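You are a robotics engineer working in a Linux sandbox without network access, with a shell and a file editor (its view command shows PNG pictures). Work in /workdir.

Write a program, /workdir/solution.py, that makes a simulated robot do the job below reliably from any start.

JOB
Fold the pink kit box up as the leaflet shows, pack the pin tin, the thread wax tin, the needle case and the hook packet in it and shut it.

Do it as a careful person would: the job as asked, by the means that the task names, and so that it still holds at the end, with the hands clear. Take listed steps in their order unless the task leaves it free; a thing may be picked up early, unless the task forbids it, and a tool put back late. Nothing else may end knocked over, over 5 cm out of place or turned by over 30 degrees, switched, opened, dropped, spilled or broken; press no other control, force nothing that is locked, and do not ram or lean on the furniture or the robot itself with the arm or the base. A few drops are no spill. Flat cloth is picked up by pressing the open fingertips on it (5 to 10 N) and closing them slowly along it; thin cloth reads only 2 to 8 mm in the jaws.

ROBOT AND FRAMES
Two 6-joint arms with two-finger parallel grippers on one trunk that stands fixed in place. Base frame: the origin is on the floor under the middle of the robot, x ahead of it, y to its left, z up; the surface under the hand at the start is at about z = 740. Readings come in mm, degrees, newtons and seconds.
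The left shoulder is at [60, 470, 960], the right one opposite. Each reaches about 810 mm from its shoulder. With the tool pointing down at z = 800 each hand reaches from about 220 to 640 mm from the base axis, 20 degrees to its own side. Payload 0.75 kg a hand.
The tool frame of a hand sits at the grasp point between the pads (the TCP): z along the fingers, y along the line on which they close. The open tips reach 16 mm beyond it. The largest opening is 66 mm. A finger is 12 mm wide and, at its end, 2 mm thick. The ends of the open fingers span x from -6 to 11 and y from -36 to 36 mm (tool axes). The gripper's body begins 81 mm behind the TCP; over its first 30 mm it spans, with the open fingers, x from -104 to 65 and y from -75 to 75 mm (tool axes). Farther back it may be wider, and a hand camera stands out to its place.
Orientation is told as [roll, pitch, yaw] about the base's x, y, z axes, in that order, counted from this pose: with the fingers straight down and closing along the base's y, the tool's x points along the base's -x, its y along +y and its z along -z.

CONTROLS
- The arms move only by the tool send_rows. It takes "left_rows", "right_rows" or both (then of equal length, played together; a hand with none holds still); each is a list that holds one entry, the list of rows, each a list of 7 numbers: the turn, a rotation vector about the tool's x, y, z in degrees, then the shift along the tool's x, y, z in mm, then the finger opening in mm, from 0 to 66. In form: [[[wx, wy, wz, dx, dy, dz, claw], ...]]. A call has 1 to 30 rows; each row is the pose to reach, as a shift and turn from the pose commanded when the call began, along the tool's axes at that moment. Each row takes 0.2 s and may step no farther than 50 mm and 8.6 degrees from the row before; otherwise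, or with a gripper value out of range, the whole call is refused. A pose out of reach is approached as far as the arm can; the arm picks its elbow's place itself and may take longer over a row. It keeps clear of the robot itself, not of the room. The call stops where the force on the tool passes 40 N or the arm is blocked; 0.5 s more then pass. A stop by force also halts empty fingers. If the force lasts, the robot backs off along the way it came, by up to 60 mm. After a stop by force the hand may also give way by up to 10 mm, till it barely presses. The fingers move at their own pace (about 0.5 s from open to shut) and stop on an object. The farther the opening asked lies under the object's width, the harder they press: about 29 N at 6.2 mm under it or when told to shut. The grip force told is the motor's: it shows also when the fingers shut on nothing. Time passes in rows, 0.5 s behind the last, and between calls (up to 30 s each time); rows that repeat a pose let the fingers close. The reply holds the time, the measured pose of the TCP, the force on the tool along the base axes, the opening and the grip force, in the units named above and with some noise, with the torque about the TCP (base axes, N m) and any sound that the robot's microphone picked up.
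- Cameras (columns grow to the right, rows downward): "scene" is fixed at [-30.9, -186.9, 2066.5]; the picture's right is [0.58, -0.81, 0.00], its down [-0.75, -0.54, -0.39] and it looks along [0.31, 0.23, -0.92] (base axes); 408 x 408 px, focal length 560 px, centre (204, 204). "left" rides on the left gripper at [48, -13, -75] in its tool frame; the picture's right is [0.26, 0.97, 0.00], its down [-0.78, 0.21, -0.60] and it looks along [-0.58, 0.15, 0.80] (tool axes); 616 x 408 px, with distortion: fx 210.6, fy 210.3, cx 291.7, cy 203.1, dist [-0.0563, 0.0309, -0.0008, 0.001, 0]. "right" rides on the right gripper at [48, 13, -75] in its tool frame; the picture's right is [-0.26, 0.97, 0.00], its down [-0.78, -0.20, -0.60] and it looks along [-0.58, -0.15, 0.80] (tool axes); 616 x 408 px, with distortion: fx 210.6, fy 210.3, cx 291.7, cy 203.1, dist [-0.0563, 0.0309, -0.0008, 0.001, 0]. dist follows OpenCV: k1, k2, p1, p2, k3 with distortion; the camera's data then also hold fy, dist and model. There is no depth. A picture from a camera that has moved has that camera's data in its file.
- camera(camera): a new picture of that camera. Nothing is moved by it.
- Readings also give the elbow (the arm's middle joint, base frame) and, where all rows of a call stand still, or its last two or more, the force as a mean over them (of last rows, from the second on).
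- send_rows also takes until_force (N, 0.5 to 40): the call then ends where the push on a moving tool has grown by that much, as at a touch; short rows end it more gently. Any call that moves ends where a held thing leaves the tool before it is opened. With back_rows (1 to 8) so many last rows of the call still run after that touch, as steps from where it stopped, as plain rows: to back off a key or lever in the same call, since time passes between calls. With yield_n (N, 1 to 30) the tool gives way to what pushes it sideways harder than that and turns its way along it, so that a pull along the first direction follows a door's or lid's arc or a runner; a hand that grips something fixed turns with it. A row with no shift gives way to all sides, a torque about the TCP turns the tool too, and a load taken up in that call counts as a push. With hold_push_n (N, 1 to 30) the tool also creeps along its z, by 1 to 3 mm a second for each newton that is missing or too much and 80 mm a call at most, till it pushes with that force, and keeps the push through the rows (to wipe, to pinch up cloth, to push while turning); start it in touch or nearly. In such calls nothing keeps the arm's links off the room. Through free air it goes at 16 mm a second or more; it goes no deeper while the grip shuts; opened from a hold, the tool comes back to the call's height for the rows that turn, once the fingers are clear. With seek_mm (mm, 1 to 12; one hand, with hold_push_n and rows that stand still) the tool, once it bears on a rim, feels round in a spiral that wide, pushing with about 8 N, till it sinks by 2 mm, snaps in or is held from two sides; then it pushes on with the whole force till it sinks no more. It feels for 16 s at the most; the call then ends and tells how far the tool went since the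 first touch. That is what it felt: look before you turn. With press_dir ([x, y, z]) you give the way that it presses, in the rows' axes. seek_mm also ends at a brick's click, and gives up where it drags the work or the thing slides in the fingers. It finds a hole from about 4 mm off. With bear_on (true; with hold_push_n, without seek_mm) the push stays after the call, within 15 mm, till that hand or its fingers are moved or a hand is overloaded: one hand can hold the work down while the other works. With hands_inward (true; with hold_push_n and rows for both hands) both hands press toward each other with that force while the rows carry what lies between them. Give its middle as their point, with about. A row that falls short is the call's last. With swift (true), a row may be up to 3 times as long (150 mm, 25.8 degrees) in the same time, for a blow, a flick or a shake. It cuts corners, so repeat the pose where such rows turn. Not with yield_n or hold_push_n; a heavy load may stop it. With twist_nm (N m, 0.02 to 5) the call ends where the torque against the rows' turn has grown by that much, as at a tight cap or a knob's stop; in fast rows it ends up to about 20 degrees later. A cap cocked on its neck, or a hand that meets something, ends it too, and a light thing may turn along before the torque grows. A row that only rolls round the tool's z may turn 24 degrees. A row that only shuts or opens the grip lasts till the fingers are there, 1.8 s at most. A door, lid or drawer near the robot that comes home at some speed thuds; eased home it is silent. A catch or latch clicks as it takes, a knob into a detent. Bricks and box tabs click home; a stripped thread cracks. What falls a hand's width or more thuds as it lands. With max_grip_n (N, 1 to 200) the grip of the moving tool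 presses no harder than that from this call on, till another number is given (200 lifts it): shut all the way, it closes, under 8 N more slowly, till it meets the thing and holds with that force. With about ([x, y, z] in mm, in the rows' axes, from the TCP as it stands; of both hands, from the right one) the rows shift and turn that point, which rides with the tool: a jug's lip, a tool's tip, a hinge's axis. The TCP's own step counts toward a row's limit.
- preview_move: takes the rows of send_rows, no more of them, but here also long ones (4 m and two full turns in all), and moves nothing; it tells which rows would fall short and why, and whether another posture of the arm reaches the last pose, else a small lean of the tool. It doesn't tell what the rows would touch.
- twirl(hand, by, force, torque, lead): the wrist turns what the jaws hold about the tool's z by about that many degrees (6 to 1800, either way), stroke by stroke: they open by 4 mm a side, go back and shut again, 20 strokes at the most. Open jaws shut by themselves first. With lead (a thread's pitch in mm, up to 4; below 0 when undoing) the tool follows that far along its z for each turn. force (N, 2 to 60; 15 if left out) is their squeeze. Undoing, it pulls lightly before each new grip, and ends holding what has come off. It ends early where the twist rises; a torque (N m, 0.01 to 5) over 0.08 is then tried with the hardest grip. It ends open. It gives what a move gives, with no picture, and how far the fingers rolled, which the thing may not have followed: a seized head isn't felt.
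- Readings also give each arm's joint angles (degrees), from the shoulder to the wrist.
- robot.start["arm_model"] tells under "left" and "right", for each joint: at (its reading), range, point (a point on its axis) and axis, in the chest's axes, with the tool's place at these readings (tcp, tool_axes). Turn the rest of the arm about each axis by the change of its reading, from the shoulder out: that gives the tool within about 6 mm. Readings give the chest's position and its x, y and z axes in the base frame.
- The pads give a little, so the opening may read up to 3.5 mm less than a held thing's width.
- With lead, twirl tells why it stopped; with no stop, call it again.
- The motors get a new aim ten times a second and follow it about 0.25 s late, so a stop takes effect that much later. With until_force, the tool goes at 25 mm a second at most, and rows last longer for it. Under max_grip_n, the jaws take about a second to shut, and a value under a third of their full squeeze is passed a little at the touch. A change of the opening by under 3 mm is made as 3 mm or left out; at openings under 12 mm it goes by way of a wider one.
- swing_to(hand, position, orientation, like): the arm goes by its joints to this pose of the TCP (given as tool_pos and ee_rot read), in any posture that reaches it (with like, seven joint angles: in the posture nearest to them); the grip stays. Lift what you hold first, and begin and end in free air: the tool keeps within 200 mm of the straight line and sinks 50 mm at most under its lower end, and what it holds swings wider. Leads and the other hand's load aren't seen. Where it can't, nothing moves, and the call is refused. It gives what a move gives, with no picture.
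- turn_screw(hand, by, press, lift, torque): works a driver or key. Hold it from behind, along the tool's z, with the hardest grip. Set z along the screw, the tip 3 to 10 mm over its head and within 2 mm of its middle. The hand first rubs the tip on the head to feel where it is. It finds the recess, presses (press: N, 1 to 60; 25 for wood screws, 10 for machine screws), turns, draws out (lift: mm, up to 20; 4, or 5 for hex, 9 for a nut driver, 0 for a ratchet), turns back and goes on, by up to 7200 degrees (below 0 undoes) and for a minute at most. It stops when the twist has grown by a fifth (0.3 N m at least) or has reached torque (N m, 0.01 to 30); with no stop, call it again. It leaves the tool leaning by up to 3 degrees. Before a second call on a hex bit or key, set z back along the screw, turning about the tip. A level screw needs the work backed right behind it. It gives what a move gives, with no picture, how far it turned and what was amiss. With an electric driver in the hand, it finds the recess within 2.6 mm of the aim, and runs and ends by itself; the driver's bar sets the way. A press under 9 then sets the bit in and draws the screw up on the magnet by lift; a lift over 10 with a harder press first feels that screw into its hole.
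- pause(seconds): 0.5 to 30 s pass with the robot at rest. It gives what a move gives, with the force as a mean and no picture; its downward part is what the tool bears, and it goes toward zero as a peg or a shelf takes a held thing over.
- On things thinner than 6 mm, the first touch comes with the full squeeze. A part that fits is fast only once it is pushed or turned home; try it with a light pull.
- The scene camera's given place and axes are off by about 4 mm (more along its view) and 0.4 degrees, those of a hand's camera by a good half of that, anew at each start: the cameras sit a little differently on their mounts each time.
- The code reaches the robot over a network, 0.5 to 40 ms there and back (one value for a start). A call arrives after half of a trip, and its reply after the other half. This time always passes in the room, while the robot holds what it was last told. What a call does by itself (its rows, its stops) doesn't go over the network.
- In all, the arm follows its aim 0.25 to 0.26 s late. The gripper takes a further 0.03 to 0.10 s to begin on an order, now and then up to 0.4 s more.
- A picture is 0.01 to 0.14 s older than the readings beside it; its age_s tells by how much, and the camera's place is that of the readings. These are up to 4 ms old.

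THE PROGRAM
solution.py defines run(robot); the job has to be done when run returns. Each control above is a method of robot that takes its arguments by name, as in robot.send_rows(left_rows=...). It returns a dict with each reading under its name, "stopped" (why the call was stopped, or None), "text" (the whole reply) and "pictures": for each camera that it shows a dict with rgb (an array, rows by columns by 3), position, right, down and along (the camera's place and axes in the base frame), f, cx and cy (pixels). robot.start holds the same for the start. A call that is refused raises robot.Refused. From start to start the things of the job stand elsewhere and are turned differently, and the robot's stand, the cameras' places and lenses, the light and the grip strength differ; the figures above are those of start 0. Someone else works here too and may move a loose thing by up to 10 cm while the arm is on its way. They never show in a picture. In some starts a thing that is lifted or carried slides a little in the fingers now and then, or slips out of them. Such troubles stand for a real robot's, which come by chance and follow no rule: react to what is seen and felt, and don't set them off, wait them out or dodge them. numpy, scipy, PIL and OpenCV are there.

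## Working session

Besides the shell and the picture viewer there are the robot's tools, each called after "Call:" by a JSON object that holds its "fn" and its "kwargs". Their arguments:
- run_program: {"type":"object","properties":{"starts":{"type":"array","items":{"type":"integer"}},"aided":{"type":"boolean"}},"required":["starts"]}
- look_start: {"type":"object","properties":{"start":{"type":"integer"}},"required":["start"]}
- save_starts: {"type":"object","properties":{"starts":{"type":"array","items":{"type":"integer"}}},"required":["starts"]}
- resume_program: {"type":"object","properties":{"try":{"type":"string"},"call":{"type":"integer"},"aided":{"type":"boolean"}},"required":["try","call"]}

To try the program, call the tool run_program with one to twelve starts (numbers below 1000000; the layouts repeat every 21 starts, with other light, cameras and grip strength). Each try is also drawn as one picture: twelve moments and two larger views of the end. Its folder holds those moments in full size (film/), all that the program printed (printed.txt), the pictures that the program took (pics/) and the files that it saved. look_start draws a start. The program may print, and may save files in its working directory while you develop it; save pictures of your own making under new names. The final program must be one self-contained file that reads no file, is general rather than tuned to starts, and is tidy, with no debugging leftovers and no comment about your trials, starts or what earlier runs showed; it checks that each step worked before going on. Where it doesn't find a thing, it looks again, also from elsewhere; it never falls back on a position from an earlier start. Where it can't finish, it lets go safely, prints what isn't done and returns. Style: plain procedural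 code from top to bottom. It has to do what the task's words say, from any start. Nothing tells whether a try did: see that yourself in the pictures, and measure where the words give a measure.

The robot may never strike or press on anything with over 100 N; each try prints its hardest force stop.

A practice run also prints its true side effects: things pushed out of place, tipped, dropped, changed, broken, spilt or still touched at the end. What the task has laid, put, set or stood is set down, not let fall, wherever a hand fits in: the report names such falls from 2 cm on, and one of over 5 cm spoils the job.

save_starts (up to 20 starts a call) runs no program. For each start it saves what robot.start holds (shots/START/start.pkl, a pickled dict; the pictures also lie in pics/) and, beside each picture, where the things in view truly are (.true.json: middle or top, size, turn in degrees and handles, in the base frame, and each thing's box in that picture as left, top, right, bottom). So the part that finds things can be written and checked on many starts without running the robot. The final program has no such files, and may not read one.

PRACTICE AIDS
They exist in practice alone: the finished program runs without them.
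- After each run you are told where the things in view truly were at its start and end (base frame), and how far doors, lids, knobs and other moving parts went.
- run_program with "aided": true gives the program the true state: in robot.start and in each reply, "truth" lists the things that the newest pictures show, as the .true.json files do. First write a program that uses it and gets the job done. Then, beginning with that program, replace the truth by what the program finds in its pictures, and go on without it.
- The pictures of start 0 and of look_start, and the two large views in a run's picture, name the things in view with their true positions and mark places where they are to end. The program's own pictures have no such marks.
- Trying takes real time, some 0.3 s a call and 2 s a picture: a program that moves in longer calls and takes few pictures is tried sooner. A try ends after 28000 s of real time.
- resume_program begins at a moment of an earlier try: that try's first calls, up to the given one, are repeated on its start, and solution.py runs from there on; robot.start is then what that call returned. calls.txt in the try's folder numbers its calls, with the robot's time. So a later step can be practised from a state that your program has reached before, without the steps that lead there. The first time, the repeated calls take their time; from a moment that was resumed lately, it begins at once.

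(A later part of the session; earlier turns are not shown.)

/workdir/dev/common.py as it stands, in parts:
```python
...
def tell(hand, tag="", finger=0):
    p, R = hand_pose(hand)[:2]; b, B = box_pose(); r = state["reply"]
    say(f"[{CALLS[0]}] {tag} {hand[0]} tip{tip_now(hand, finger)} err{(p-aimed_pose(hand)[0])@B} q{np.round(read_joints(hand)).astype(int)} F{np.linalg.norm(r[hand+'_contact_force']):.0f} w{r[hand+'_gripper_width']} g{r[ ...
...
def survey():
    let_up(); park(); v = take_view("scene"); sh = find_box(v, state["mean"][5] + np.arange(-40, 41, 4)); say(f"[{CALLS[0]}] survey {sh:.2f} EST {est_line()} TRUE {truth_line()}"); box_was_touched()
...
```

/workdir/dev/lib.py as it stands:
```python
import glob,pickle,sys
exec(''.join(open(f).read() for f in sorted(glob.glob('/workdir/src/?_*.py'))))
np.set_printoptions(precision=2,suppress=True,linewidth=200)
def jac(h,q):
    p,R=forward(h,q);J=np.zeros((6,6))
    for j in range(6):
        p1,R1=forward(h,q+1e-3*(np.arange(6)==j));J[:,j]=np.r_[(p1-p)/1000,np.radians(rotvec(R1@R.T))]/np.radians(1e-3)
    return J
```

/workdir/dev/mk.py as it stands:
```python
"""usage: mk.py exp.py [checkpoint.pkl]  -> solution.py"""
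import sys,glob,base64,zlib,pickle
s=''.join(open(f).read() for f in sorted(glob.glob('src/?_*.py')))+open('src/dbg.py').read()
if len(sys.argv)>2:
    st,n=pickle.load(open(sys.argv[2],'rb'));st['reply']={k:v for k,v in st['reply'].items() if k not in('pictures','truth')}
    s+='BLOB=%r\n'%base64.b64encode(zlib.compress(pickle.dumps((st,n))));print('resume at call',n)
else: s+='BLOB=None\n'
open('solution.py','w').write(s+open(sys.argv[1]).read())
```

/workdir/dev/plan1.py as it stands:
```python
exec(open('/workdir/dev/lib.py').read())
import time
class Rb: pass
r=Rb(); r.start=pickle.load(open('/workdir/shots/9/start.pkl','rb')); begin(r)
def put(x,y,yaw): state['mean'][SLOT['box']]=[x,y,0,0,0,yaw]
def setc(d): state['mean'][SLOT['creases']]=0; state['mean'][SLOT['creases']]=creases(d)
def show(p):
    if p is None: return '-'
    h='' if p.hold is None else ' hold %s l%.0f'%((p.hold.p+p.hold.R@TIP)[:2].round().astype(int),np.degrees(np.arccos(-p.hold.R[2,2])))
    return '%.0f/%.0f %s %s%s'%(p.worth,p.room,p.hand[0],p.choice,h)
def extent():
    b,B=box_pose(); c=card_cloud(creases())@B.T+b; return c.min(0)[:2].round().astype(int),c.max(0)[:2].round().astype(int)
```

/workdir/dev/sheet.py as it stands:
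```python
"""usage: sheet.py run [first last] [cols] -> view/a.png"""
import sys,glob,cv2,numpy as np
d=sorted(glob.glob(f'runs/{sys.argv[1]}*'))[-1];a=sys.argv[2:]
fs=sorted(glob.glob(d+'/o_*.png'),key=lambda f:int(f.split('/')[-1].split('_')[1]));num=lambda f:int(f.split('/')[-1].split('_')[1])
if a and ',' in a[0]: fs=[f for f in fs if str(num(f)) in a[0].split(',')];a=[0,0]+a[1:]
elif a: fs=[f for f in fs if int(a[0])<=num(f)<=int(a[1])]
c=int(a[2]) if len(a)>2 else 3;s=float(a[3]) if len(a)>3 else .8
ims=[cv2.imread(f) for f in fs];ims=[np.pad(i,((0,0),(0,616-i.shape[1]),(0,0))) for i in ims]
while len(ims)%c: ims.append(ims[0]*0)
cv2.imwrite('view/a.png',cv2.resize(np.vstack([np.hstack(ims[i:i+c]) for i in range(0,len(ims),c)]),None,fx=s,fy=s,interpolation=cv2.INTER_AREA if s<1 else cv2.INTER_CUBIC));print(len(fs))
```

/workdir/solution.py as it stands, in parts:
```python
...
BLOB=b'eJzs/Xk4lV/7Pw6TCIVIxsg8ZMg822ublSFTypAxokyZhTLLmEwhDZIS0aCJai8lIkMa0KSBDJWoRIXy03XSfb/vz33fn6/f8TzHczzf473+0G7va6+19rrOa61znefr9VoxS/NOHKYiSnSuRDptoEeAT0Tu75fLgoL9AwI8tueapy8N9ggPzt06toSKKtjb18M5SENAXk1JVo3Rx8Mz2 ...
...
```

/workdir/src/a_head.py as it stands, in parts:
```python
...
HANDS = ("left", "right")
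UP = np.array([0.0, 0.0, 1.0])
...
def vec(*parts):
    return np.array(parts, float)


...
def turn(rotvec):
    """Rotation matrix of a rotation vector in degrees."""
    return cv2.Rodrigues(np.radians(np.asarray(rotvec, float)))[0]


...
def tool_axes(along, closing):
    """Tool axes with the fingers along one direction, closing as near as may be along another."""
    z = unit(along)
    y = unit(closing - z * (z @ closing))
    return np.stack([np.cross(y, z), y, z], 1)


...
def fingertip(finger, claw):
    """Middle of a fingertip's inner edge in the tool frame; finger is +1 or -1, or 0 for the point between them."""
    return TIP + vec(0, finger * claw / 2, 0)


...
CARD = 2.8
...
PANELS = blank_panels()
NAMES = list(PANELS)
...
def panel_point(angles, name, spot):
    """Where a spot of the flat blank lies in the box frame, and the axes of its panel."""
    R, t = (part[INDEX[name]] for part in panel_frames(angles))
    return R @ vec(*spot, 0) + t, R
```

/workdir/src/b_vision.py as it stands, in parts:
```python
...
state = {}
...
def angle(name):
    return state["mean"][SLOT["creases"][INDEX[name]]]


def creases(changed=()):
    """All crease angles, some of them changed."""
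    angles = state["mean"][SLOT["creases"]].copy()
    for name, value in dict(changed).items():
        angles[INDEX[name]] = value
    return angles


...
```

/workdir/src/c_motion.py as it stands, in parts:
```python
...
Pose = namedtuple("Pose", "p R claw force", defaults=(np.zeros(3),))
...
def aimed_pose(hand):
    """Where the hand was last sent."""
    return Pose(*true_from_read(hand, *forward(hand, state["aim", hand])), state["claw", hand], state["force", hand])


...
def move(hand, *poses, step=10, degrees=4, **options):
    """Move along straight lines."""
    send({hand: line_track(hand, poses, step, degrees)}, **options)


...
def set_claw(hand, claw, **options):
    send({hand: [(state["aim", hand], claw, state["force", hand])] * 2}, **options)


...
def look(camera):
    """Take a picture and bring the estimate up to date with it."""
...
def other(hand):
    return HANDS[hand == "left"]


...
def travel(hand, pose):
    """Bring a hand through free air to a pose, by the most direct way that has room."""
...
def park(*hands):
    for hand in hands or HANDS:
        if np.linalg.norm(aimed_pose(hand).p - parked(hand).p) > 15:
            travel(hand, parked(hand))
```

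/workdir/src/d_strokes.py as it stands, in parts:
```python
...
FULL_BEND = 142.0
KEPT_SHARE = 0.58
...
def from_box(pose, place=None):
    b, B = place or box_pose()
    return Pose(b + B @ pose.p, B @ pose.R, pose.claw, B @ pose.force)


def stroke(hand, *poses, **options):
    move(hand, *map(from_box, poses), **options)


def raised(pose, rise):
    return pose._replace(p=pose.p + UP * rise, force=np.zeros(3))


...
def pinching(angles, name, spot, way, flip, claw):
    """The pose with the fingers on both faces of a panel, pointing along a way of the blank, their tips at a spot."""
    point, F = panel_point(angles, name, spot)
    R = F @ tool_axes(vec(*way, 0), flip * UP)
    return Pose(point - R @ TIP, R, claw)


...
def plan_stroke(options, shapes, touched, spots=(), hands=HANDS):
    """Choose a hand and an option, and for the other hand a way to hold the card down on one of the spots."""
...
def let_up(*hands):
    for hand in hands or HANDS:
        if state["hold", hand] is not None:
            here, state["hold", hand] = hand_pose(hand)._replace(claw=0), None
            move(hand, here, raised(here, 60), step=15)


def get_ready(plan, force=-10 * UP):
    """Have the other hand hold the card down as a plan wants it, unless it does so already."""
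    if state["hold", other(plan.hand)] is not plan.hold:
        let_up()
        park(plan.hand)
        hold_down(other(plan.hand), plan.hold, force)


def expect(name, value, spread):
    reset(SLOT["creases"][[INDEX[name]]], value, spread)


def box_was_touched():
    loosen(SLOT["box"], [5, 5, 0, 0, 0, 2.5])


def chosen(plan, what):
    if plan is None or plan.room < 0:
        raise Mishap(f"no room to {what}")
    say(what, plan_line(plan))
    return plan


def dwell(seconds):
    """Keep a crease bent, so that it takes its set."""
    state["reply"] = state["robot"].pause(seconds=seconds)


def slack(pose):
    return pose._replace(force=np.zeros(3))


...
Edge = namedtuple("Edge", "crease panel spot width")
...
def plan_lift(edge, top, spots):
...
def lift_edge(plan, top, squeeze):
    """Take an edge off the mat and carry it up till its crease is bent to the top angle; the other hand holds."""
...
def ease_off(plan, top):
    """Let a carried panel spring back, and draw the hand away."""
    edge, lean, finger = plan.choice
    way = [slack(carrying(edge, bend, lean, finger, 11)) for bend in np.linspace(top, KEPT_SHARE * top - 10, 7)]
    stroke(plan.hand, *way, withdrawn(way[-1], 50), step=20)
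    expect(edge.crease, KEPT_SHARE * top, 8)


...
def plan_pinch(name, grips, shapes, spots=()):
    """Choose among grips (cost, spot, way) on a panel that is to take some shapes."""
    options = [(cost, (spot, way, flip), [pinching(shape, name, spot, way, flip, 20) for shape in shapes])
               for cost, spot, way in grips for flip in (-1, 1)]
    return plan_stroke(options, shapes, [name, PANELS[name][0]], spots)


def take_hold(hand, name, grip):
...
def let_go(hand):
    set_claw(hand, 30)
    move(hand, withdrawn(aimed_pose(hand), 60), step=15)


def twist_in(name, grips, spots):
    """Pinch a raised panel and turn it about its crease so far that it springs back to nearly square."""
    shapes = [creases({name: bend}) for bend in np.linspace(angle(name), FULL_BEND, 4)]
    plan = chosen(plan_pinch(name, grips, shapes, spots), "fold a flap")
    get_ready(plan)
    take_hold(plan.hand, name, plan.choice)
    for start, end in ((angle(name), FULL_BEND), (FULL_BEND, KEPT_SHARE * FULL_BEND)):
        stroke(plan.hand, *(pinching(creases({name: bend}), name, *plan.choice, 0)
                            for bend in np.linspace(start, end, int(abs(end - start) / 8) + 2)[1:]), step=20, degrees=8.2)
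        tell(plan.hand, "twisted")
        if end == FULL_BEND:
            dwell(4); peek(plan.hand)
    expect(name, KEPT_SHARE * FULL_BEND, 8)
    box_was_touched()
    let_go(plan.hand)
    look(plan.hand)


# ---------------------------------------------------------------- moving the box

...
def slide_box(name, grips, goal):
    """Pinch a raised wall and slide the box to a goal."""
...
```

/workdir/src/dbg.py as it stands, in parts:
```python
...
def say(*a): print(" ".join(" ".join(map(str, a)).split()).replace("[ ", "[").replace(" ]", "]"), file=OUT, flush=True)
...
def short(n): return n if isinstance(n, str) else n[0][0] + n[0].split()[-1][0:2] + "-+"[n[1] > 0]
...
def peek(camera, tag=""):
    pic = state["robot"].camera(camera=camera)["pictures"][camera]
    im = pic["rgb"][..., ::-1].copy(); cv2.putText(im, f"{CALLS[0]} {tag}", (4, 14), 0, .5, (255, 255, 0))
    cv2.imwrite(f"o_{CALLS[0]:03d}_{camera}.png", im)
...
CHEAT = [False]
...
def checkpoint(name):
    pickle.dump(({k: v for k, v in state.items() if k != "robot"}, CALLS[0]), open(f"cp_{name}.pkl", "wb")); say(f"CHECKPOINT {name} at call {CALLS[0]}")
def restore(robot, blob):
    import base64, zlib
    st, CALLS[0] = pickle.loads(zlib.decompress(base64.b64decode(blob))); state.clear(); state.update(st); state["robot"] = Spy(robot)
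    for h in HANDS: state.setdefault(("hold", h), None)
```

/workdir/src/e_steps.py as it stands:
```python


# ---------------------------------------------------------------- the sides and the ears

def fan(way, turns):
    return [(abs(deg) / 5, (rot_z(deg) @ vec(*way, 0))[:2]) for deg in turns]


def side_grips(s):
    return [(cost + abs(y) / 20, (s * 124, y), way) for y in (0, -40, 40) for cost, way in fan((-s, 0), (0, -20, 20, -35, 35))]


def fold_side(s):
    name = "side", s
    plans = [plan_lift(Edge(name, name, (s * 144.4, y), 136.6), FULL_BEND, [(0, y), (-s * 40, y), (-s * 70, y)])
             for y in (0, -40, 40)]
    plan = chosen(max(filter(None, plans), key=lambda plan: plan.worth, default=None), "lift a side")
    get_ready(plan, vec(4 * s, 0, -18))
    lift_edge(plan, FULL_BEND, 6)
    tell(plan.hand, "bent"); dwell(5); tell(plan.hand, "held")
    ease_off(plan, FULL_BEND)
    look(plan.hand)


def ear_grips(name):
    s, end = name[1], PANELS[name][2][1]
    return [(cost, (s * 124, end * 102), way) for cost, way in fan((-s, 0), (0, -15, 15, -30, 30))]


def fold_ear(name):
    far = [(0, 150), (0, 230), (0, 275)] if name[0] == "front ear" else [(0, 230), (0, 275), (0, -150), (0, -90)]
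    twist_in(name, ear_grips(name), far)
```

```bash
cd /workdir; python3 - <<'EOF'
p='src/d_strokes.py'; s=open(p).read()
a=s.index('def twist_in'); b=s.index('# ---------------------------------------------------------------- moving the box')
s=s[:a]+'''def twist_in(name, grips, spots, others):
    """Pinch a raised panel and turn it about its crease so far that it springs back to nearly square."""
    def shapes(start, end, n):
        return [creases({**others, name: bend}) for bend in np.linspace(start, end, n)]

    plan = chosen(plan_pinch(name, grips, shapes(angle(name), FULL_BEND, 4), spots), "fold a flap")
    get_ready(plan)
    take_hold(plan.hand, name, plan.choice)
    there, back = shapes(angle(name), FULL_BEND, 19), shapes(FULL_BEND, KEPT_SHARE * FULL_BEND, 9)
    stroke(plan.hand, *(pinching(shape, name, *plan.choice, 0) for shape in there), step=20, degrees=8.2)
    tell(plan.hand, "twisted")
    dwell(4); peek(plan.hand)
    expect(name, KEPT_SHARE * FULL_BEND, 8)
    stroke(plan.hand, *(pinching(shape, name, *plan.choice, 0) for shape in back + [creases()]), step=20, degrees=8.2)
    box_was_touched()
    let_go(plan.hand)
    look(plan.hand)


'''+s[b:]
open(p,'w').write(s)
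p='src/e_steps.py'; s=open(p).read()
s=s.replace("twist_in(name, ear_grips(name), far)",'twist_in(name, ear_grips(name), far, {PANELS[name][0]: 88})')
open(p,'w').write(s)
EOF
cat dev/common.py > dev/e.py; cat >> dev/e.py <<'EOF'
def run(robot):
    restore(robot, BLOB); CHEAT[0] = True
    try:
        slide_box(("side", 1), side_grips(1), vec(360, -195, 2)); checkpoint("m2")
        for name in [("front ear", 1), ("front ear", -1), ("back ear", -1), ("back ear", 1)]:
            fold_ear(name); checkpoint(short(name))
        survey(); peek("scene"); checkpoint("ears")
    except Mishap as e:
        say("MISHAP", e); peek("scene"); peek("left"); peek("right")
EOF
python3 dev/mk.py dev/e.py runs/025_start9/cp_s2.pkl
```

```text
resume at call 83
```

Call:
{"fn": "resume_program", "kwargs": {"try": "025_start9", "call": 83, "aided": true}}

```text
start 9: the program crashed; ended at 236 s after 24 calls; force stops 0; side effects: kitbox lid is still touched; picture: runs/027_start9/film.png
truly, at the start (base frame, mm): pink kit box middle [448.0, -71.0, 741.0], turned 0.0 degrees; pin tin middle [528.0, 374.0, 757.0], turned -88.0 degrees; pink kit box inside top [448.0, -69.0, 743.0], turned 0.0 degrees; thread wax tin middle [532.0, 294.0, 757.0], turned -88.0 degrees; needle case middle [455.0, 331.0, 757.0], turned -84.0 degrees; hook packet middle [382.0, 328.0, 757.0], turned -93.0 degrees; notions board middle [460.0, 331.0, 744.0], turned -88.0 degrees; pink kit box left side middle [328.0, -71.0, 741.0], turned to 0.0 degrees (shut 90.0, open 0.0); pink kit box left back ear middle [328.0, 25.0, 741.0], turned to 0.0 degrees (shut 90.0, open 0.0); pink kit box lid flap middle [449.0, 201.0, 741.0], turned to 0.0 degrees (shut 90.0, open 0.0);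 pink kit box left lid wing middle [339.0, 119.0, 741.0], turned to 0.0 degrees (shut 90.0, open 0.0); pink kit box left front ear middle [328.0, -168.0, 741.0], turned to -0.0 degrees (shut 90.0, open 0.0); pink kit box back wall middle [449.0, 25.0, 741.0], turned to -0.0 degrees (shut 90.0, open 0.0); pink kit box lid middle [449.0, 115.0, 741.0], turned to 0.0 degrees (shut 90.0, open 0.0); pink kit box front wall middle [448.0, -167.0, 741.0], turned to -0.0 degrees (shut 90.0, open 0.0); pink kit box wall top middle [448.0, -194.0, 741.0], turned to -0.0 degrees (shut 90.0, open 0.0)
truly, at the end (base frame, mm): pink kit box middle [368.0, -193.0, 742.0], turned 2.0 degrees; pin tin middle [528.0, 374.0, 757.0], turned -88.0 degrees; pink kit box inside top [368.0, -191.0, 743.0], turned 2.0 degrees; thread wax tin middle [532.0, 294.0, 757.0], turned -88.0 degrees; needle case middle [455.0, 331.0, 757.0], turned -84.0 degrees; hook packet middle [382.0, 328.0, 757.0], turned -93.0 degrees; pink kit box lid middle [363.0, -7.0, 741.0], turned to 0.1 degrees (shut 90.0, open 0.0); pink kit box back wall middle [365.0, -97.0, 742.0], turned to -0.1 degrees (shut 90.0, open 0.0); pink kit box right front ear middle [443.0, -263.0, 770.0], turned to 81.5 degrees (shut 90.0, open 0.0); pink kit box right side middle [469.0, -190.0, 765.0], turned to 79.7 degrees (shut 90.0, open 0.0); pink kit box left lid wing middle [252.0, -7.0, 742.0], turned to 0.1 degrees (shut 90.0, open 0.0); pink kit box lid flap middle [360.0, 79.0, 741.0], turned to 0.0 degrees (shut 90.0, open 0.0); pink kit box right lid wing middle [473.0, 0.0, 742.0], turned to 0.1 degrees (shut 90.0, open 0.0); pink kit box left back ear middle [264.0, -101.0, 765.0], turned to -0.8 degrees (shut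 90.0, open 0.0); pink kit box right back ear middle [466.0, -95.0, 765.0], turned to -0.7 degrees (shut 90.0, open 0.0); pink kit box front wall middle [371.0, -289.0, 742.0], turned to 0.1 degrees (shut 90.0, open 0.0)
truly, parts that move: pink kit box left side turns from 90 (shut) to 0 (open) degrees: 0 at the start, 0 to 80.4 on the way, 80.3 at the end; pink kit box left back ear turns from 90 (shut) to 0 (open) degrees: 0 at the start, -0.8 to 0 on the way, -0.8 at the end; pink kit box lid flap turns from 90 (shut) to 0 (open) degrees: 0 at the start, 0 to 0 on the way, 0 at the end; pink kit box left lid wing turns from 90 (shut) to 0 (open) degrees: 0 at the start, 0 to 0.1 on the way, 0.1 at the end; pink kit box left front ear turns from 90 (shut) to 0 (open) degrees: -0 at the start, -0.7 to -0 on the way, -0.7 at the end; pink kit box back wall turns from 90 (shut) to 0 (open) degrees: -0 at the start, -0.1 to 0.6 on the way, -0.1 at the end; pink kit box lid turns from 90 (shut) to 0 (open) degrees: 0 at the start, 0 to 0.7 on the way, 0.1 at the end; pink kit box front wall turns from 90 (shut) to 0 (open) degrees: -0 at the start, -0 to 0.1 on the way, 0.1 at the end
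Traceback (most recent call last):
  File "solution.py", line 1220, in run
    fold_ear(name); checkpoint(short(name))
                    ~~~~~~~~~~^^^^^^^^^^^^^
  File "solution.py", line 1166, in checkpoint
    pickle.dump(({k: v for k, v in state.items() if k != "robot"}, CALLS[0]), open(f"cp_{name}.pkl", "wb")); say(f"CHECKPOINT {name} at call {CALLS[0]}")
    ~~~~~~~~~~~^^^^^^^^^^^^^^^^^^^^^^^^^^^^^^^^^^^^^^^^^^^^^^^^^^^^^^^^^^^^^^^^^^^^^^^^^^^^^^^^^^^^^^^^^^^^
_pickle.PicklingError: Can't pickle <class '<run_path>.Pose'>: import of module '<run_path>' failed
```

```bash
cd /workdir; cat runs/027_start9/dbg.txt; python3 - <<'EOF'
p='src/dbg.py'; s=open(p).read()
s=s.replace('({k: v for k, v in state.items() if k != "robot"}','({k: tuple(v) if isinstance(v, Pose) else v for k, v in state.items() if k != "robot"}')
s=s.replace('    for h in HANDS: state.setdefault(("hold", h), None)\n','    for h in HANDS: state["hold", h] = Pose(*state["hold", h]) if state.get(("hold", h)) else None\n')
open(p,'w').write(s)
EOF
python3 dev/mk.py dev/e.py runs/025_start9/cp_s2.pkl
```

```text
take hold of the box PLAN 25/25 r ((124, 0), array([-1., 0.]), -1)
[86] look right 85/85 EST [366.2 -158.5 -12.] ssi-=80 fea-=-1 bea-=-1 ssi+=80 fea+=-1 bea+=-1 TRUE (378,-157,2,-11) ssi-=80 ssi+=80 fea+=-1 bea+=-1
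[92] look right 282/283 EST [357.5 -196.1 2.] ssi-=80 fea-=-1 bea-=-1 ssi+=79 fea+=-1 bea+=-1 TRUE (369,-191,2,2) ssi-=80 ssi+=79 fea+=-1 bea+=-1
CHECKPOINT m2 at call 92
fold a flap PLAN 24/25 r ((124, -102), array([-1., 0.]), 1) hold [0 150] l15
[98] look right 216/275 EST [357.1 -194.7 1.6] ssi-=80 fea-=-1 bea-=-1 ssi+=80 fea+=-1 bea+=-1 TRUE (369,-192,2,2) bea-=-1 ssi+=79 fea+=-1 bea+=-1
[101] twisted r tip[76.8 -44.2 29.1] err[0.3 -2.3 -0.4] q[32 34 95 1 49 81] F11 w1.7 g32.8 (368,-193,3,2,t1) bea-=-1 ssi+=88 fea+=141 bea+=-1
[107] look right 294/385 EST [355.8 -196.6 1.] ssi-=80 fea-=-1 bea-=-1 ssi+=79 fea+=82 bea+=-1 TRUE (368,-193,2,2) bea-=-1 ssi+=80 fea+=82 bea+=-1
resume at call 83
```

Call:
{"fn": "resume_program", "kwargs": {"try": "025_start9", "call": 83, "aided": true}}

```text
start 9: the program ran to its end; ended at 320 s after 67 calls; force stops 0; side effects: none; picture: runs/028_start9/film.png
truly, at the start (base frame, mm): pink kit box middle [448.0, -71.0, 741.0], turned 0.0 degrees; pin tin middle [528.0, 374.0, 757.0], turned -88.0 degrees; pink kit box inside top [448.0, -69.0, 743.0], turned 0.0 degrees; thread wax tin middle [532.0, 294.0, 757.0], turned -88.0 degrees; needle case middle [455.0, 331.0, 757.0], turned -84.0 degrees; hook packet middle [382.0, 328.0, 757.0], turned -93.0 degrees; notions board middle [460.0, 331.0, 744.0], turned -88.0 degrees; pink kit box left side middle [328.0, -71.0, 741.0], turned to 0.0 degrees (shut 90.0, open 0.0); pink kit box left back ear middle [328.0, 25.0, 741.0], turned to 0.0 degrees (shut 90.0, open 0.0); pink kit box lid flap middle [449.0, 201.0, 741.0], turned to 0.0 degrees (shut 90.0, open 0.0); pink kit box left lid wing middle [339.0, 119.0, 741.0], turned to 0.0 degrees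 (shut 90.0, open 0.0); pink kit box left front ear middle [328.0, -168.0, 741.0], turned to -0.0 degrees (shut 90.0, open 0.0); pink kit box back wall middle [449.0, 25.0, 741.0], turned to -0.0 degrees (shut 90.0, open 0.0); pink kit box lid middle [449.0, 115.0, 741.0], turned to 0.0 degrees (shut 90.0, open 0.0); pink kit box front wall middle [448.0, -167.0, 741.0], turned to -0.0 degrees (shut 90.0, open 0.0); pink kit box wall top middle [448.0, -194.0, 741.0], turned to -0.0 degrees (shut 90.0, open 0.0)
truly, at the end (base frame, mm): pink kit box middle [370.0, -193.0, 742.0], turned 3.0 degrees; pin tin middle [528.0, 374.0, 757.0], turned -88.0 degrees; pink kit box inside top [370.0, -191.0, 743.0], turned 3.0 degrees; thread wax tin middle [532.0, 294.0, 757.0], turned -88.0 degrees; needle case middle [455.0, 331.0, 757.0], turned -84.0 degrees; hook packet middle [382.0, 328.0, 757.0], turned -93.0 degrees; pink kit box left front ear middle [301.0, -268.0, 770.0], turned to 82.0 degrees (shut 90.0, open 0.0); pink kit box inner wall middle [377.0, -343.0, 742.0], turned to -0.0 degrees (shut 90.0, open 0.0); pink kit box wall top middle [375.0, -316.0, 742.0], turned to -0.0 degrees (shut 90.0, open 0.0); pink kit box front wall middle [374.0, -289.0, 742.0], turned to 0.3 degrees (shut 90.0, open 0.0); pink kit box left side middle [270.0, -197.0, 766.0], turned to 81.0 degrees (shut 90.0, open 0.0); pink kit box right front ear middle [445.0, -262.0, 770.0], turned to 81.4 degrees (shut 90.0, open 0.0); notions board middle [460.0, 331.0, 744.0], turned -88.0 degrees; pink kit box left back ear middle [293.0, -124.0, 770.0], turned to 81.8 degrees (shut 90.0, open 0.0); pink kit box right side middle [471.0, -188.0, 766.0], turned to 79.6 degrees (shut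 90.0, open 0.0); pink kit box right back ear middle [441.0, -118.0, 771.0], turned to 81.6 degrees (shut 90.0, open 0.0)
truly, parts that move: pink kit box left side turns from 90 (shut) to 0 (open) degrees: 0 at the start, 0 to 88 on the way, 81 at the end; pink kit box left back ear turns from 90 (shut) to 0 (open) degrees: 0 at the start, -1.7 to 142 on the way, 81.8 at the end; pink kit box lid flap turns from 90 (shut) to 0 (open) degrees: 0 at the start, 0 to 0.2 on the way, 0.2 at the end; pink kit box left lid wing turns from 90 (shut) to 0 (open) degrees: 0 at the start, 0 to 0.1 on the way, 0.1 at the end; pink kit box left front ear turns from 90 (shut) to 0 (open) degrees: -0 at the start, -1.1 to 142.3 on the way, 82 at the end; pink kit box back wall turns from 90 (shut) to 0 (open) degrees: -0 at the start, -1.4 to 0.8 on the way, -1.1 at the end; pink kit box lid turns from 90 (shut) to 0 (open) degrees: 0 at the start, 0 to 1.6 on the way, 0.8 at the end; pink kit box front wall turns from 90 (shut) to 0 (open) degrees: -0 at the start, -0 to 0.4 on the way, 0.3 at the end
```

```bash
cd /workdir; cat runs/028_start9/dbg.txt; python3 dev/sheet.py 028 95 999 4 0.7
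```

```text
take hold of the box PLAN 25/25 r ((124, 0), array([-1., 0.]), -1)
[86] look right 80/81 EST [366.4 -158.2 -12.] ssi-=80 fea-=-1 bea-=-1 ssi+=80 fea+=-1 bea+=-1 TRUE (378,-157,2,-11) ssi-=80 ssi+=80 fea+=-1 bea+=-1
[92] look right 275/276 EST [357. -197.1 2.4] ssi-=80 fea-=-1 bea-=-1 ssi+=80 fea+=-1 bea+=-1 TRUE (368,-193,2,3) ssi-=80 ssi+=80 fea+=-1 bea+=-1
CHECKPOINT m2 at call 92
fold a flap PLAN 24/25 r ((124, -102), array([-1., 0.]), 1) hold [0 150] l15
[98] look right 211/274 EST [356.7 -195.5 2.2] ssi-=80 fea-=-1 bea-=-1 ssi+=80 fea+=-1 bea+=-1 TRUE (368,-193,2,3) bea-=-1 ssi+=79 fea+=-1 bea+=-1
[101] twisted r tip[76.6 -44.7 29.9] err[0. -2.9 0.4] q[32 34 95 0 49 81] F14 w1.7 g32.8 (367,-194,3,2,t1) back=1 bea-=-1 ssi+=88 fea+=142 bea+=-1
[107] look right 297/392 EST [355. -196.4 1.4] ssi-=80 fea-=-1 bea-=-1 ssi+=79 fea+=82 bea+=-1 TRUE (367,-193,2,2) bea-=-1 ssi+=80 fea+=81 bea+=-1
CHECKPOINT fea+ at call 107
fold a flap PLAN 25/17 r ((-124, -102), array([1., 0.]), 1) hold [0 150] l15
[109] look right 272/450 EST [356.1 -197.4 1.3] ssi-=81 fea-=-1 bea-=-1 ssi+=80 fea+=81 bea+=-1 TRUE (367,-193,2,2) ssi-=80 fea-=-1 bea-=-1 bea+=-1
[112] twisted r tip[-77.3 -40.8 29.4] err[-0.6 0.9 -0.1] q[48 17 128 -3 30 -4] F3 w1.7 g32.6 (367,-193,2,2) back=-1 lid=1 ssi-=88 fea-=141 bea-=-1 bea+=-1
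[118] look right 473/577 EST [355.4 -198.4 1.7] ssi-=80 fea-=82 bea-=-1 ssi+=80 fea+=83 bea+=-1 TRUE (367,-193,2,2) ssi-=81 fea-=82 bea-=-1 bea+=-1
CHECKPOINT fea- at call 118
fold a flap PLAN 14/15 r ((-124, 102), array([1., 0.]), -1) hold [0 230] l15
[125] look right 333/408 EST [355.8 -197.2 1.5] ssi-=81 fea-=82 bea-=-1 ssi+=80 fea+=83 bea+=-1 TRUE (367,-193,2,2) ssi-=81 fea-=82 bea-=-1 bea+=-1
[128] twisted r tip[-77. 44.1 28.9] err[-0.5 2.3 -0.6] q[57 24 114 -3 37 108] F14 w1.7 g33.0 (367,-193,2,2) back=-1 ssi-=88 fea-=82 bea-=142 bea+=-1
[134] look right 876/992 EST [355.7 -194.8 1.1] ssi-=81 fea-=82 bea-=82 ssi+=81 fea+=83 bea+=-1 TRUE (367,-193,2,2) ssi-=81 fea-=82 bea-=82 ssi+=80 bea+=-1
CHECKPOINT bea- at call 134
fold a flap PLAN 33/25 r ((124, 102), array([-1., 0.]), -1) hold [0 230] l15
[136] look right 505/510 EST [356.1 -193.1 1.3] ssi-=81 fea-=82 bea-=82 ssi+=80 fea+=82 bea+=-1 TRUE (367,-193,2,2) bea-=82 ssi+=80 fea+=81 bea+=-1
[139] twisted r tip[76.5 40.3 27.4] err[-0. -1.3 -2.1] q[41 42 79 1 56 -14] F16 w1.7 g33.4 (369,-193,3,2,t1) back=-1 lid=2 bea-=82 ssi+=88 fea+=81 bea+=141
[145] look right 587/606 EST [357.6 -192.7 1.9] ssi-=81 fea-=82 bea-=82 ssi+=80 fea+=81 bea+=82 TRUE (369,-192,2,3) back=-1 lid=1 ssi-=81 bea-=82 ssi+=80 fea+=81 bea+=82
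CHECKPOINT bea+ at call 145
[149] survey 0.99 EST [360.1 -194.5 2.] back=-1 lid=1 ssi-=81 fea-=82 bea-=82 ssi+=80 fea+=81 bea+=82 TRUE (370,-193,2,3) ssi-=81 fea-=82 bea-=82 ssi+=80 fea+=81 bea+=82
CHECKPOINT ears at call 150
13
```

View /workdir/view/a.png

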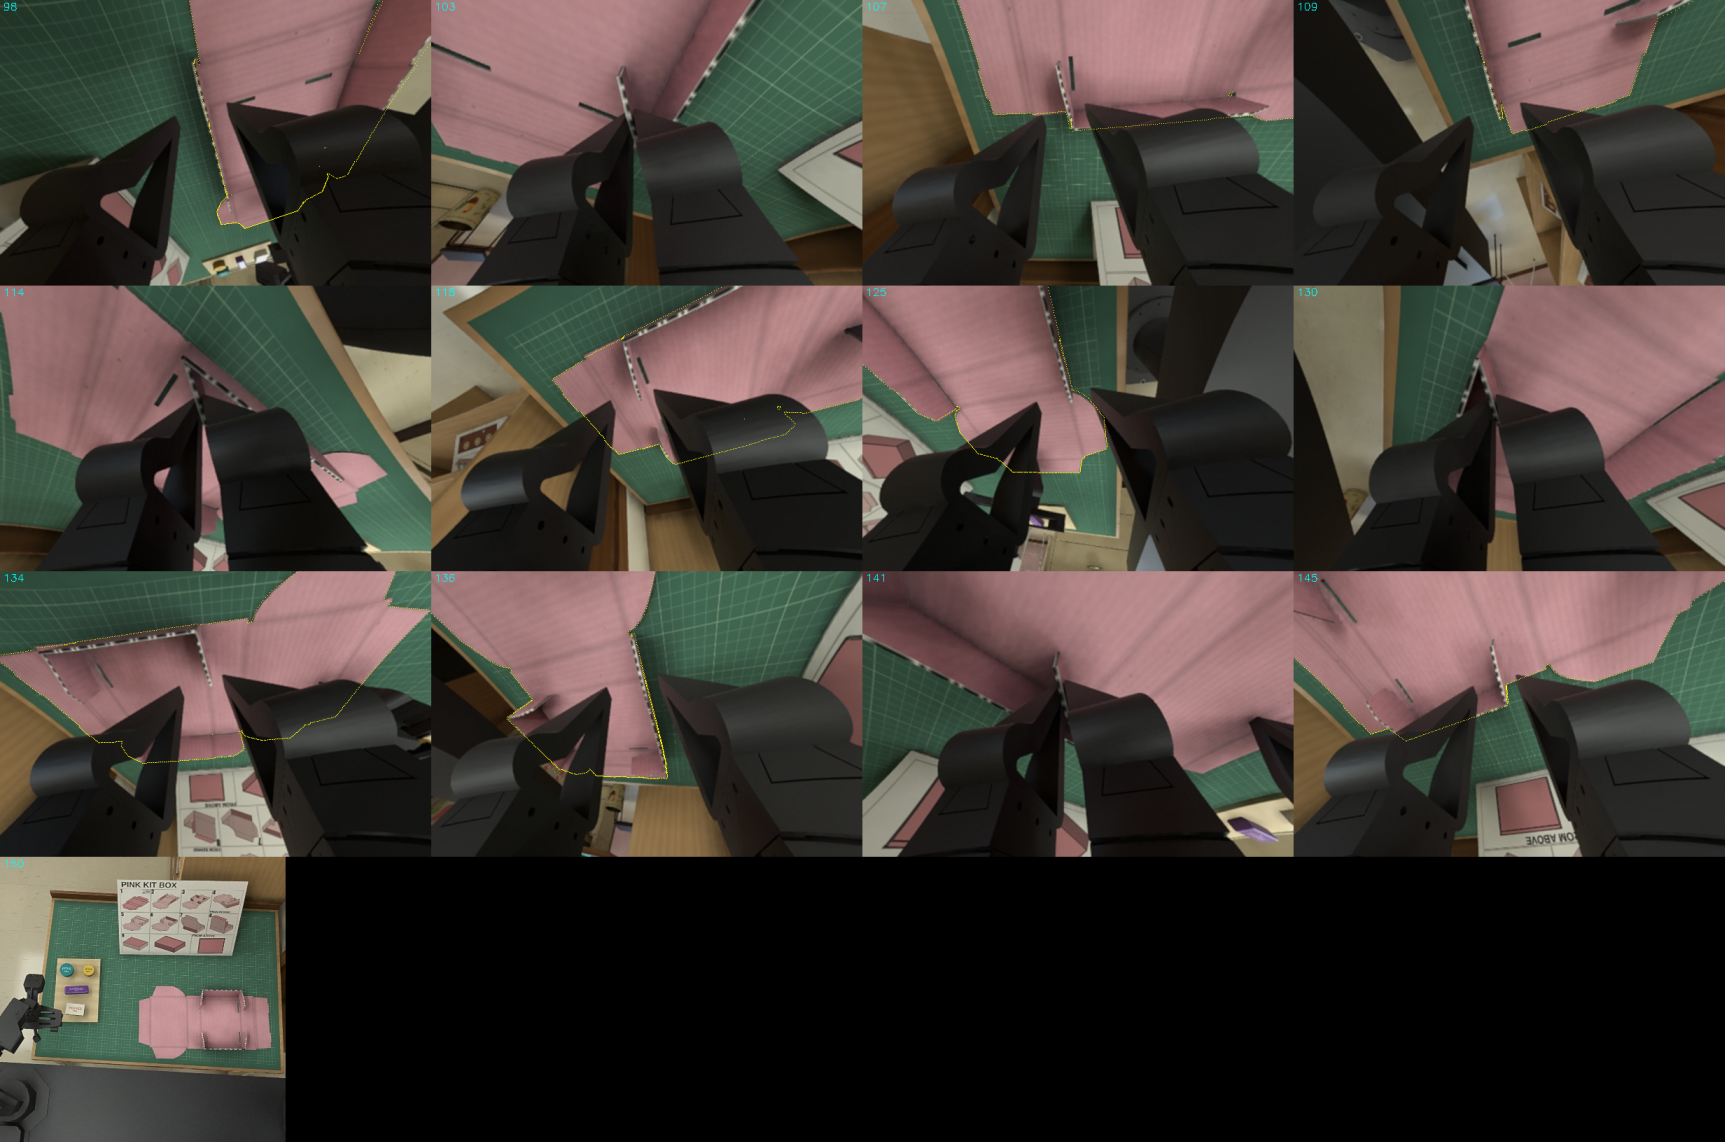

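```bash
cd /workdir; cat >> src/e_steps.py <<'EOF'


# ---------------------------------------------------------------- the front

FRONT_EDGE = Edge("front", "inner", (0, -170.9), 192.8)
FRONT_BEND = 92.0
INWARD = vec(0, 1, 0)


def rolled(front, roll):
    """Crease angles with the front wall so far up and its top rolled so far over."""
    return creases({"front": front, "rim": roll / 2, "inner": roll / 2})


def plan_front_lift():
    return plan_lift(FRONT_EDGE, FRONT_BEND, [(0, 0), (0, 20), (-50, 0), (50, 0), (0, -25)])


def lift_front():
    plan = chosen(plan_front_lift(), "lift the front wall")
    get_ready(plan, vec(0, -4, -18))
    lift_edge(plan, FRONT_BEND, 5)
    tell(plan.hand, "bent"); dwell(4); tell(plan.hand, "held")
    ease_off(plan, FRONT_BEND)
    look(plan.hand)


def top_bends(n):
    return [rolled(np.interp(k, [0, 0.3], [angle("front"), 42]), 105 * k) for k in np.linspace(0, 1, n)]


def plan_top_bend():
    grips = [(cost, (0, -144), way) for cost, way in fan((0, 1), (0, -15, 15, -30, 30))]
    return plan_pinch("inner", grips, top_bends(4))


def bend_top():
    """Pinch the inner wall and turn it in, with the foot of the front wall pressed on the mat."""
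    plan = chosen(plan_top_bend(), "bend the wall top")
    let_up()
    park(other(plan.hand))
    take_hold(plan.hand, "inner", plan.choice)
    poses = [pinching(shape, "inner", *plan.choice, 0) for shape in top_bends(16)]
    stroke(plan.hand, *(pose._replace(force=-UP * np.interp(k, [0, 3, 8], [0, 6, 4])) for k, pose in enumerate(poses)),
           step=20, degrees=6)
    tell(plan.hand, "twisted"); dwell(4); peek(plan.hand); tell(plan.hand, "held")
    stroke(plan.hand, *(pinching(rolled(42, roll), "inner", *plan.choice, 0) for roll in np.linspace(105, 62, 6)),
           step=20, degrees=8.2)
    for name in ("rim", "inner"):
        expect(name, 31, 15)
    expect("front", 48, 8)
    box_was_touched()
    let_go(plan.hand)
    tell(plan.hand, "free")
    look(plan.hand)


def forking(front, roll, finger, tilt, clear=0):
    """One fingertip on the inner wall, the other finger behind the front wall as soon as that stands."""
    point, F = panel_point(rolled(front, roll), "inner", (0, -160))
    lean = np.interp(roll, [110, 160], [14, 0])
    R = turn([lean, 0, 0]) @ turn([0, tilt, 0]) @ tool_axes(-UP, finger * INWARD)
    tip = point - F[:, 2] * (CARD / 2 + clear)
    claw = min(56, (tip[1] + 73) / np.cos(np.radians(lean))) if front >= 90 else np.interp(front, [70, 90], [56, 46])
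    push = np.interp(front, [50, 90], [0, 3.5]) * F[:, 2]
    return Pose(tip - R @ fingertip(finger, claw), R, claw, push if front < 90 else -3.5 * UP)


def fork_shapes(n):
    start = angle("rim") + angle("inner")
    return [(np.interp(k, [0, 0.45], [angle("front"), 90]), np.interp(k, [0, 0.45, 1], [start, 105, 180]))
            for k in np.linspace(0, 1, n)]


def plan_fork(spots):
    stages = fork_shapes(5)
    options = [(abs(tilt) / 4, (finger, tilt), [forking(*stage, finger, tilt) for stage in stages])
               for finger in (-1, 1) for tilt in (0, -12, 12, -24, 24)]
    return plan_stroke(options, [rolled(*stage) for stage in stages], NAMES, spots)
EOF
cat > /tmp/t.py <<'EOF'
exec(open('/workdir/dev/plan1.py').read())
def sh(p): return '-' if p is None else '%.0f%s'%(p.worth,p.hand[0])
base={(n,s):81 for n in ("side","front ear","back ear") for s in (-1,1)}
for place in ((360,-195,2),(360,-150,0),(400,-150,0),(400,-100,0),(400,-100,20),(440,-150,30),(400,-180,20),(350,-15,184),(380,-60,180),(350,-120,200),(330,-150,220),(360,-170,200),(400,-20,160),(420,-30,150)):
    put(*place); setc(base); a=plan_front_lift(); e=extent()
    setc({**base,"front":53}); b=plan_top_bend()
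    setc({**base,"front":50,"rim":30,"inner":30}); c=plan_fork([(0,200),(0,270)]); d=plan_fork([])
    print(place,e,'lift',sh(a),'bend',sh(b),'fork',sh(c),sh(d))
EOF
python3 /tmp/t.py
```

```text
(360, -195, 2) (array([ 220, -371]), array([486, 100])) lift 10r bend 25r fork 25r 25r
(360, -150, 0) (array([ 228, -324]), array([492, 142])) lift 14r bend 25r fork 25r 25r
(400, -150, 0) (array([ 268, -324]), array([532, 142])) lift 10r bend 25r fork 25r 25r
(400, -100, 0) (array([ 268, -274]), array([532, 192])) lift 18r bend 22r fork 25r 25r
(400, -100, 20) (array([ 198, -291]), array([543, 200])) lift 15r bend 22r fork 25r 25r
(440, -150, 30) (array([ 211, -343]), array([604, 141])) lift 13r bend 25r fork 25r 25r
(400, -180, 20) (array([ 198, -371]), array([543, 120])) lift 10r bend 25r fork 25r 25r
(350, -15, 184) (array([ 230, -312]), array([498, 163])) lift 16l bend - fork 25l 25l
(380, -60, 180) (array([ 248, -352]), array([512, 114])) lift 16l bend - fork 22l 22l
(350, -120, 200) (array([ 207, -420]), array([552,  71])) lift 18l bend 6r fork 2l 22r
(330, -150, 220) (array([ 151, -422]), array([578,  39])) lift - bend 0r fork -4l 22r
(360, -170, 200) (array([ 217, -470]), array([562,  21])) lift 1l bend 22r fork - 25r
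(400, -20, 160) (array([ 198, -320]), array([544, 171])) lift 14l bend 7l fork 22l 22l
(420, -30, 150) (array([ 191, -320]), array([584, 163])) lift 3l bend 8l fork 21l 21l
```

```bash
cd /workdir; cat dev/common.py > dev/e.py; cat >> dev/e.py <<'EOF'
def run(robot):
    restore(robot, BLOB); CHEAT[0] = True
    try:
        slide_box(("side", 1), side_grips(1), vec(385, -115, 0)); checkpoint("m3")
        lift_front(); checkpoint("lift")
        bend_top(); checkpoint("bend"); peek("scene")
        plan = chosen(plan_fork([(0, 200), (0, 270)]), "roll"); h = plan.hand
        get_ready(plan)
        travel(h, from_box(raised(forking(*fork_shapes(2)[0], *plan.choice, 15), 25))); look(h); checkpoint("prefork")
        stages = fork_shapes(21)
        stroke(h, forking(*stages[0], *plan.choice, 10))
        for k in range(0, 21, 4):
            stroke(h, *(forking(*st, *plan.choice) for st in stages[k:k + 4]), step=6); tell(h, f"{stages[min(k + 3, 20)]}"); peek(h)
        set_claw(h, 0); tell(h, "shut"); peek(h)
        move(h, aimed_pose(h)._replace(force=-15 * UP)); tell(h, "pressed")
        move(h, slack(aimed_pose(h))); let_go(h); tell(h, "free"); peek(h)
    except Mishap as e:
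        say("MISHAP", e); peek("scene"); peek("left"); peek("right")
EOF
python3 dev/mk.py dev/e.py runs/028_start9/cp_ears.pkl
```

```text
resume at call 150
```

Call:
{"fn": "resume_program", "kwargs": {"try": "028_start9", "call": 150, "aided": true}}

```text
start 9: the program ran to its end; ended at 371 s after 27 calls; force stops 0; side effects: kitbox is still touched; picture: runs/029_start9/film.png
truly, at the start (base frame, mm): pink kit box middle [448.0, -71.0, 741.0], turned 0.0 degrees; pin tin middle [528.0, 374.0, 757.0], turned -88.0 degrees; pink kit box inside top [448.0, -69.0, 743.0], turned 0.0 degrees; thread wax tin middle [532.0, 294.0, 757.0], turned -88.0 degrees; needle case middle [455.0, 331.0, 757.0], turned -84.0 degrees; hook packet middle [382.0, 328.0, 757.0], turned -93.0 degrees; notions board middle [460.0, 331.0, 744.0], turned -88.0 degrees; pink kit box left side middle [328.0, -71.0, 741.0], turned to 0.0 degrees (shut 90.0, open 0.0); pink kit box left back ear middle [328.0, 25.0, 741.0], turned to 0.0 degrees (shut 90.0, open 0.0); pink kit box lid flap middle [449.0, 201.0, 741.0], turned to 0.0 degrees (shut 90.0, open 0.0); pink kit box left lid wing middle [339.0, 119.0, 741.0], turned to 0.0 degrees (shut 90.0, open 0.0); pink kit box left front ear middle [328.0, -168.0, 741.0], turned to -0.0 degrees (shut 90.0, open 0.0); pink kit box back wall middle [449.0, 25.0, 741.0], turned to -0.0 degrees (shut 90.0, open 0.0); pink kit box lid middle [449.0, 115.0, 741.0], turned to 0.0 degrees (shut 90.0, open 0.0); pink kit box front wall middle [448.0, -167.0, 741.0], turned to -0.0 degrees (shut 90.0, open 0.0); pink kit box wall top middle [448.0, -194.0, 741.0], turned to -0.0 degrees (shut 90.0, open 0.0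)
truly, at the end (base frame, mm): pink kit box middle [393.0, -119.0, 741.0], turned 1.0 degrees; pin tin middle [528.0, 374.0, 757.0], turned -88.0 degrees; pink kit box inside top [393.0, -117.0, 743.0], turned 1.0 degrees; thread wax tin middle [532.0, 294.0, 757.0], turned -88.0 degrees; needle case middle [455.0, 331.0, 757.0], turned -84.0 degrees; hook packet middle [382.0, 328.0, 757.0], turned -93.0 degrees; pink kit box back wall middle [391.0, -23.0, 742.0], turned to 0.0 degrees (shut 90.0, open 0.0); pink kit box right back ear middle [466.0, -45.0, 770.0], turned to 81.5 degrees (shut 90.0, open 0.0); pink kit box left back ear middle [317.0, -48.0, 769.0], turned to 81.7 degrees (shut 90.0, open 0.0); pink kit box right side middle [494.0, -116.0, 765.0], turned to 78.8 degrees (shut 90.0, open 0.0); pink kit box left side middle [292.0, -121.0, 765.0], turned to 80.9 degrees (shut 90.0, open 0.0); pink kit box left front ear middle [322.0, -192.0, 770.0], turned to 82.0 degrees (shut 90.0, open 0.0); pink kit box right front ear middle [467.0, -190.0, 771.0], turned to 81.4 degrees (shut 90.0, open 0.0); pink kit box front wall middle [395.0, -214.0, 741.0], turned to -0.0 degrees (shut 90.0, open 0.0); pink kit box inner wall middle [396.0, -268.0, 746.0], turned to -1.5 degrees (shut 90.0, open 0.0); pink kit box wall top middle [395.0, -242.0, 742.0], turned to 9.6 degrees (shut 90.0, open 0.0)
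truly, parts that move: pink kit box left side turns from 90 (shut) to 0 (open) degrees: 0 at the start, 0 to 88 on the way, 80.9 at the end; pink kit box left back ear turns from 90 (shut) to 0 (open) degrees: 0 at the start, -1.7 to 142 on the way, 81.7 at the end; pink kit box lid flap turns from 90 (shut) to 0 (open) degrees: 0 at the start, 0 to 0.2 on the way, 0.2 at the end; pink kit box left lid wing turns from 90 (shut) to 0 (open) degrees: 0 at the start, 0 to 0.3 on the way, 0.3 at the end; pink kit box left front ear turns from 90 (shut) to 0 (open) degrees: -0 at the start, -1.1 to 142.3 on the way, 82 at the end; pink kit box back wall turns from 90 (shut) to 0 (open) degrees: -0 at the start, -1.4 to 0.8 on the way, 0 at the end; pink kit box lid turns from 90 (shut) to 0 (open) degrees: 0 at the start, 0 to 1.6 on the way, -0 at the end; pink kit box front wall turns from 90 (shut) to 0 (open) degrees: -0 at the start, -0 to 0.4 on the way, -0 at the end
```

```bash
cd /workdir; cat runs/029_start9/dbg.txt; python3 dev/sheet.py 029 95 999 3 0.7
```

```text
take hold of the box PLAN 21/25 r ((124, 0), array([-0.9, 0.3]), -1)
[152] look right 484/511 EST [358.8 -193.5 2.] back=-1 lid=1 ssi-=81 fea-=82 bea-=84 ssi+=80 fea+=81 bea+=82 TRUE (370,-193,2,3) back=-1 ssi-=81 fea-=82 bea-=82 ssi+=80 fea+=81 bea+=82
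[158] look right 486/544 EST [382.4 -121.4 0.4] back=-1 lid=1 ssi-=81 fea-=82 bea-=82 ssi+=80 fea+=81 bea+=82 TRUE (393,-119,2,1) ssi-=81 fea-=82 bea-=82 ssi+=79 fea+=81 bea+=82
CHECKPOINT m3 at call 158
lift the front wall PLAN 18/21 r (Edge(crease='front', panel='inner', spot=(0, -170.9), width=192.8), 25, -1) hold [0 20] l35
[164] look right 385/403 EST [382.5 -121.3 0.3] lid=1 ssi-=81 fea-=82 bea-=82 ssi+=79 fea+=81 bea+=81 TRUE (393,-119,1,1) ssi-=81 fea-=82 bea-=82 ssi+=79 fea+=81 bea+=82
[166] push 7.0 r tip[-3.4 -170.8 -1.4] err[-2.4 -2.4 -1.4] q[27 27 117 18 29 12] F33 w57.1 g7.3 (392,-119,1,1) ssi-=81 fea-=82 bea-=82 ssi+=79 fea+=81 bea+=82
[167] prised r tip[-5. -129.9 63.5] err[-4.8 8.9 -3.6] q[33 20 112 14 40 22] F8 w54.9 g0.0 (393,-118,1,1) rim=12 inner=-1 ssi-=81 fea-=82 bea-=82 ssi+=79 fea+=81 bea+=82
[169] look right 373/408 EST [381.8 -122.1 0.3] front=5 lid=1 ssi-=81 fea-=82 bea-=82 ssi+=79 fea+=81 bea+=81 TRUE (393,-118,1,1) rim=12 inner=-1 ssi-=81 fea-=82 bea-=82 ssi+=79 fea+=81 bea+=82
[171] bent r tip[-2.4 -28.4 84.8] err[-2.4 2. -1.7] q[36 21 107 31 38 12] F11 w54.9 g0.0 (393,-118,1,1) rim=10 ssi-=81 fea-=82 bea-=82 ssi+=79 fea+=81 bea+=82
[172] held r tip[-1.6 -27.3 85.3] err[-1.5 3. -1.3] q[36 21 107 31 38 12] F7 w54.9 g0.0 (393,-119,1,1) rim=10 ssi-=81 fea-=82 bea-=82 ssi+=79 fea+=81 bea+=82
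MISHAP the box is not where it was expected
7
```

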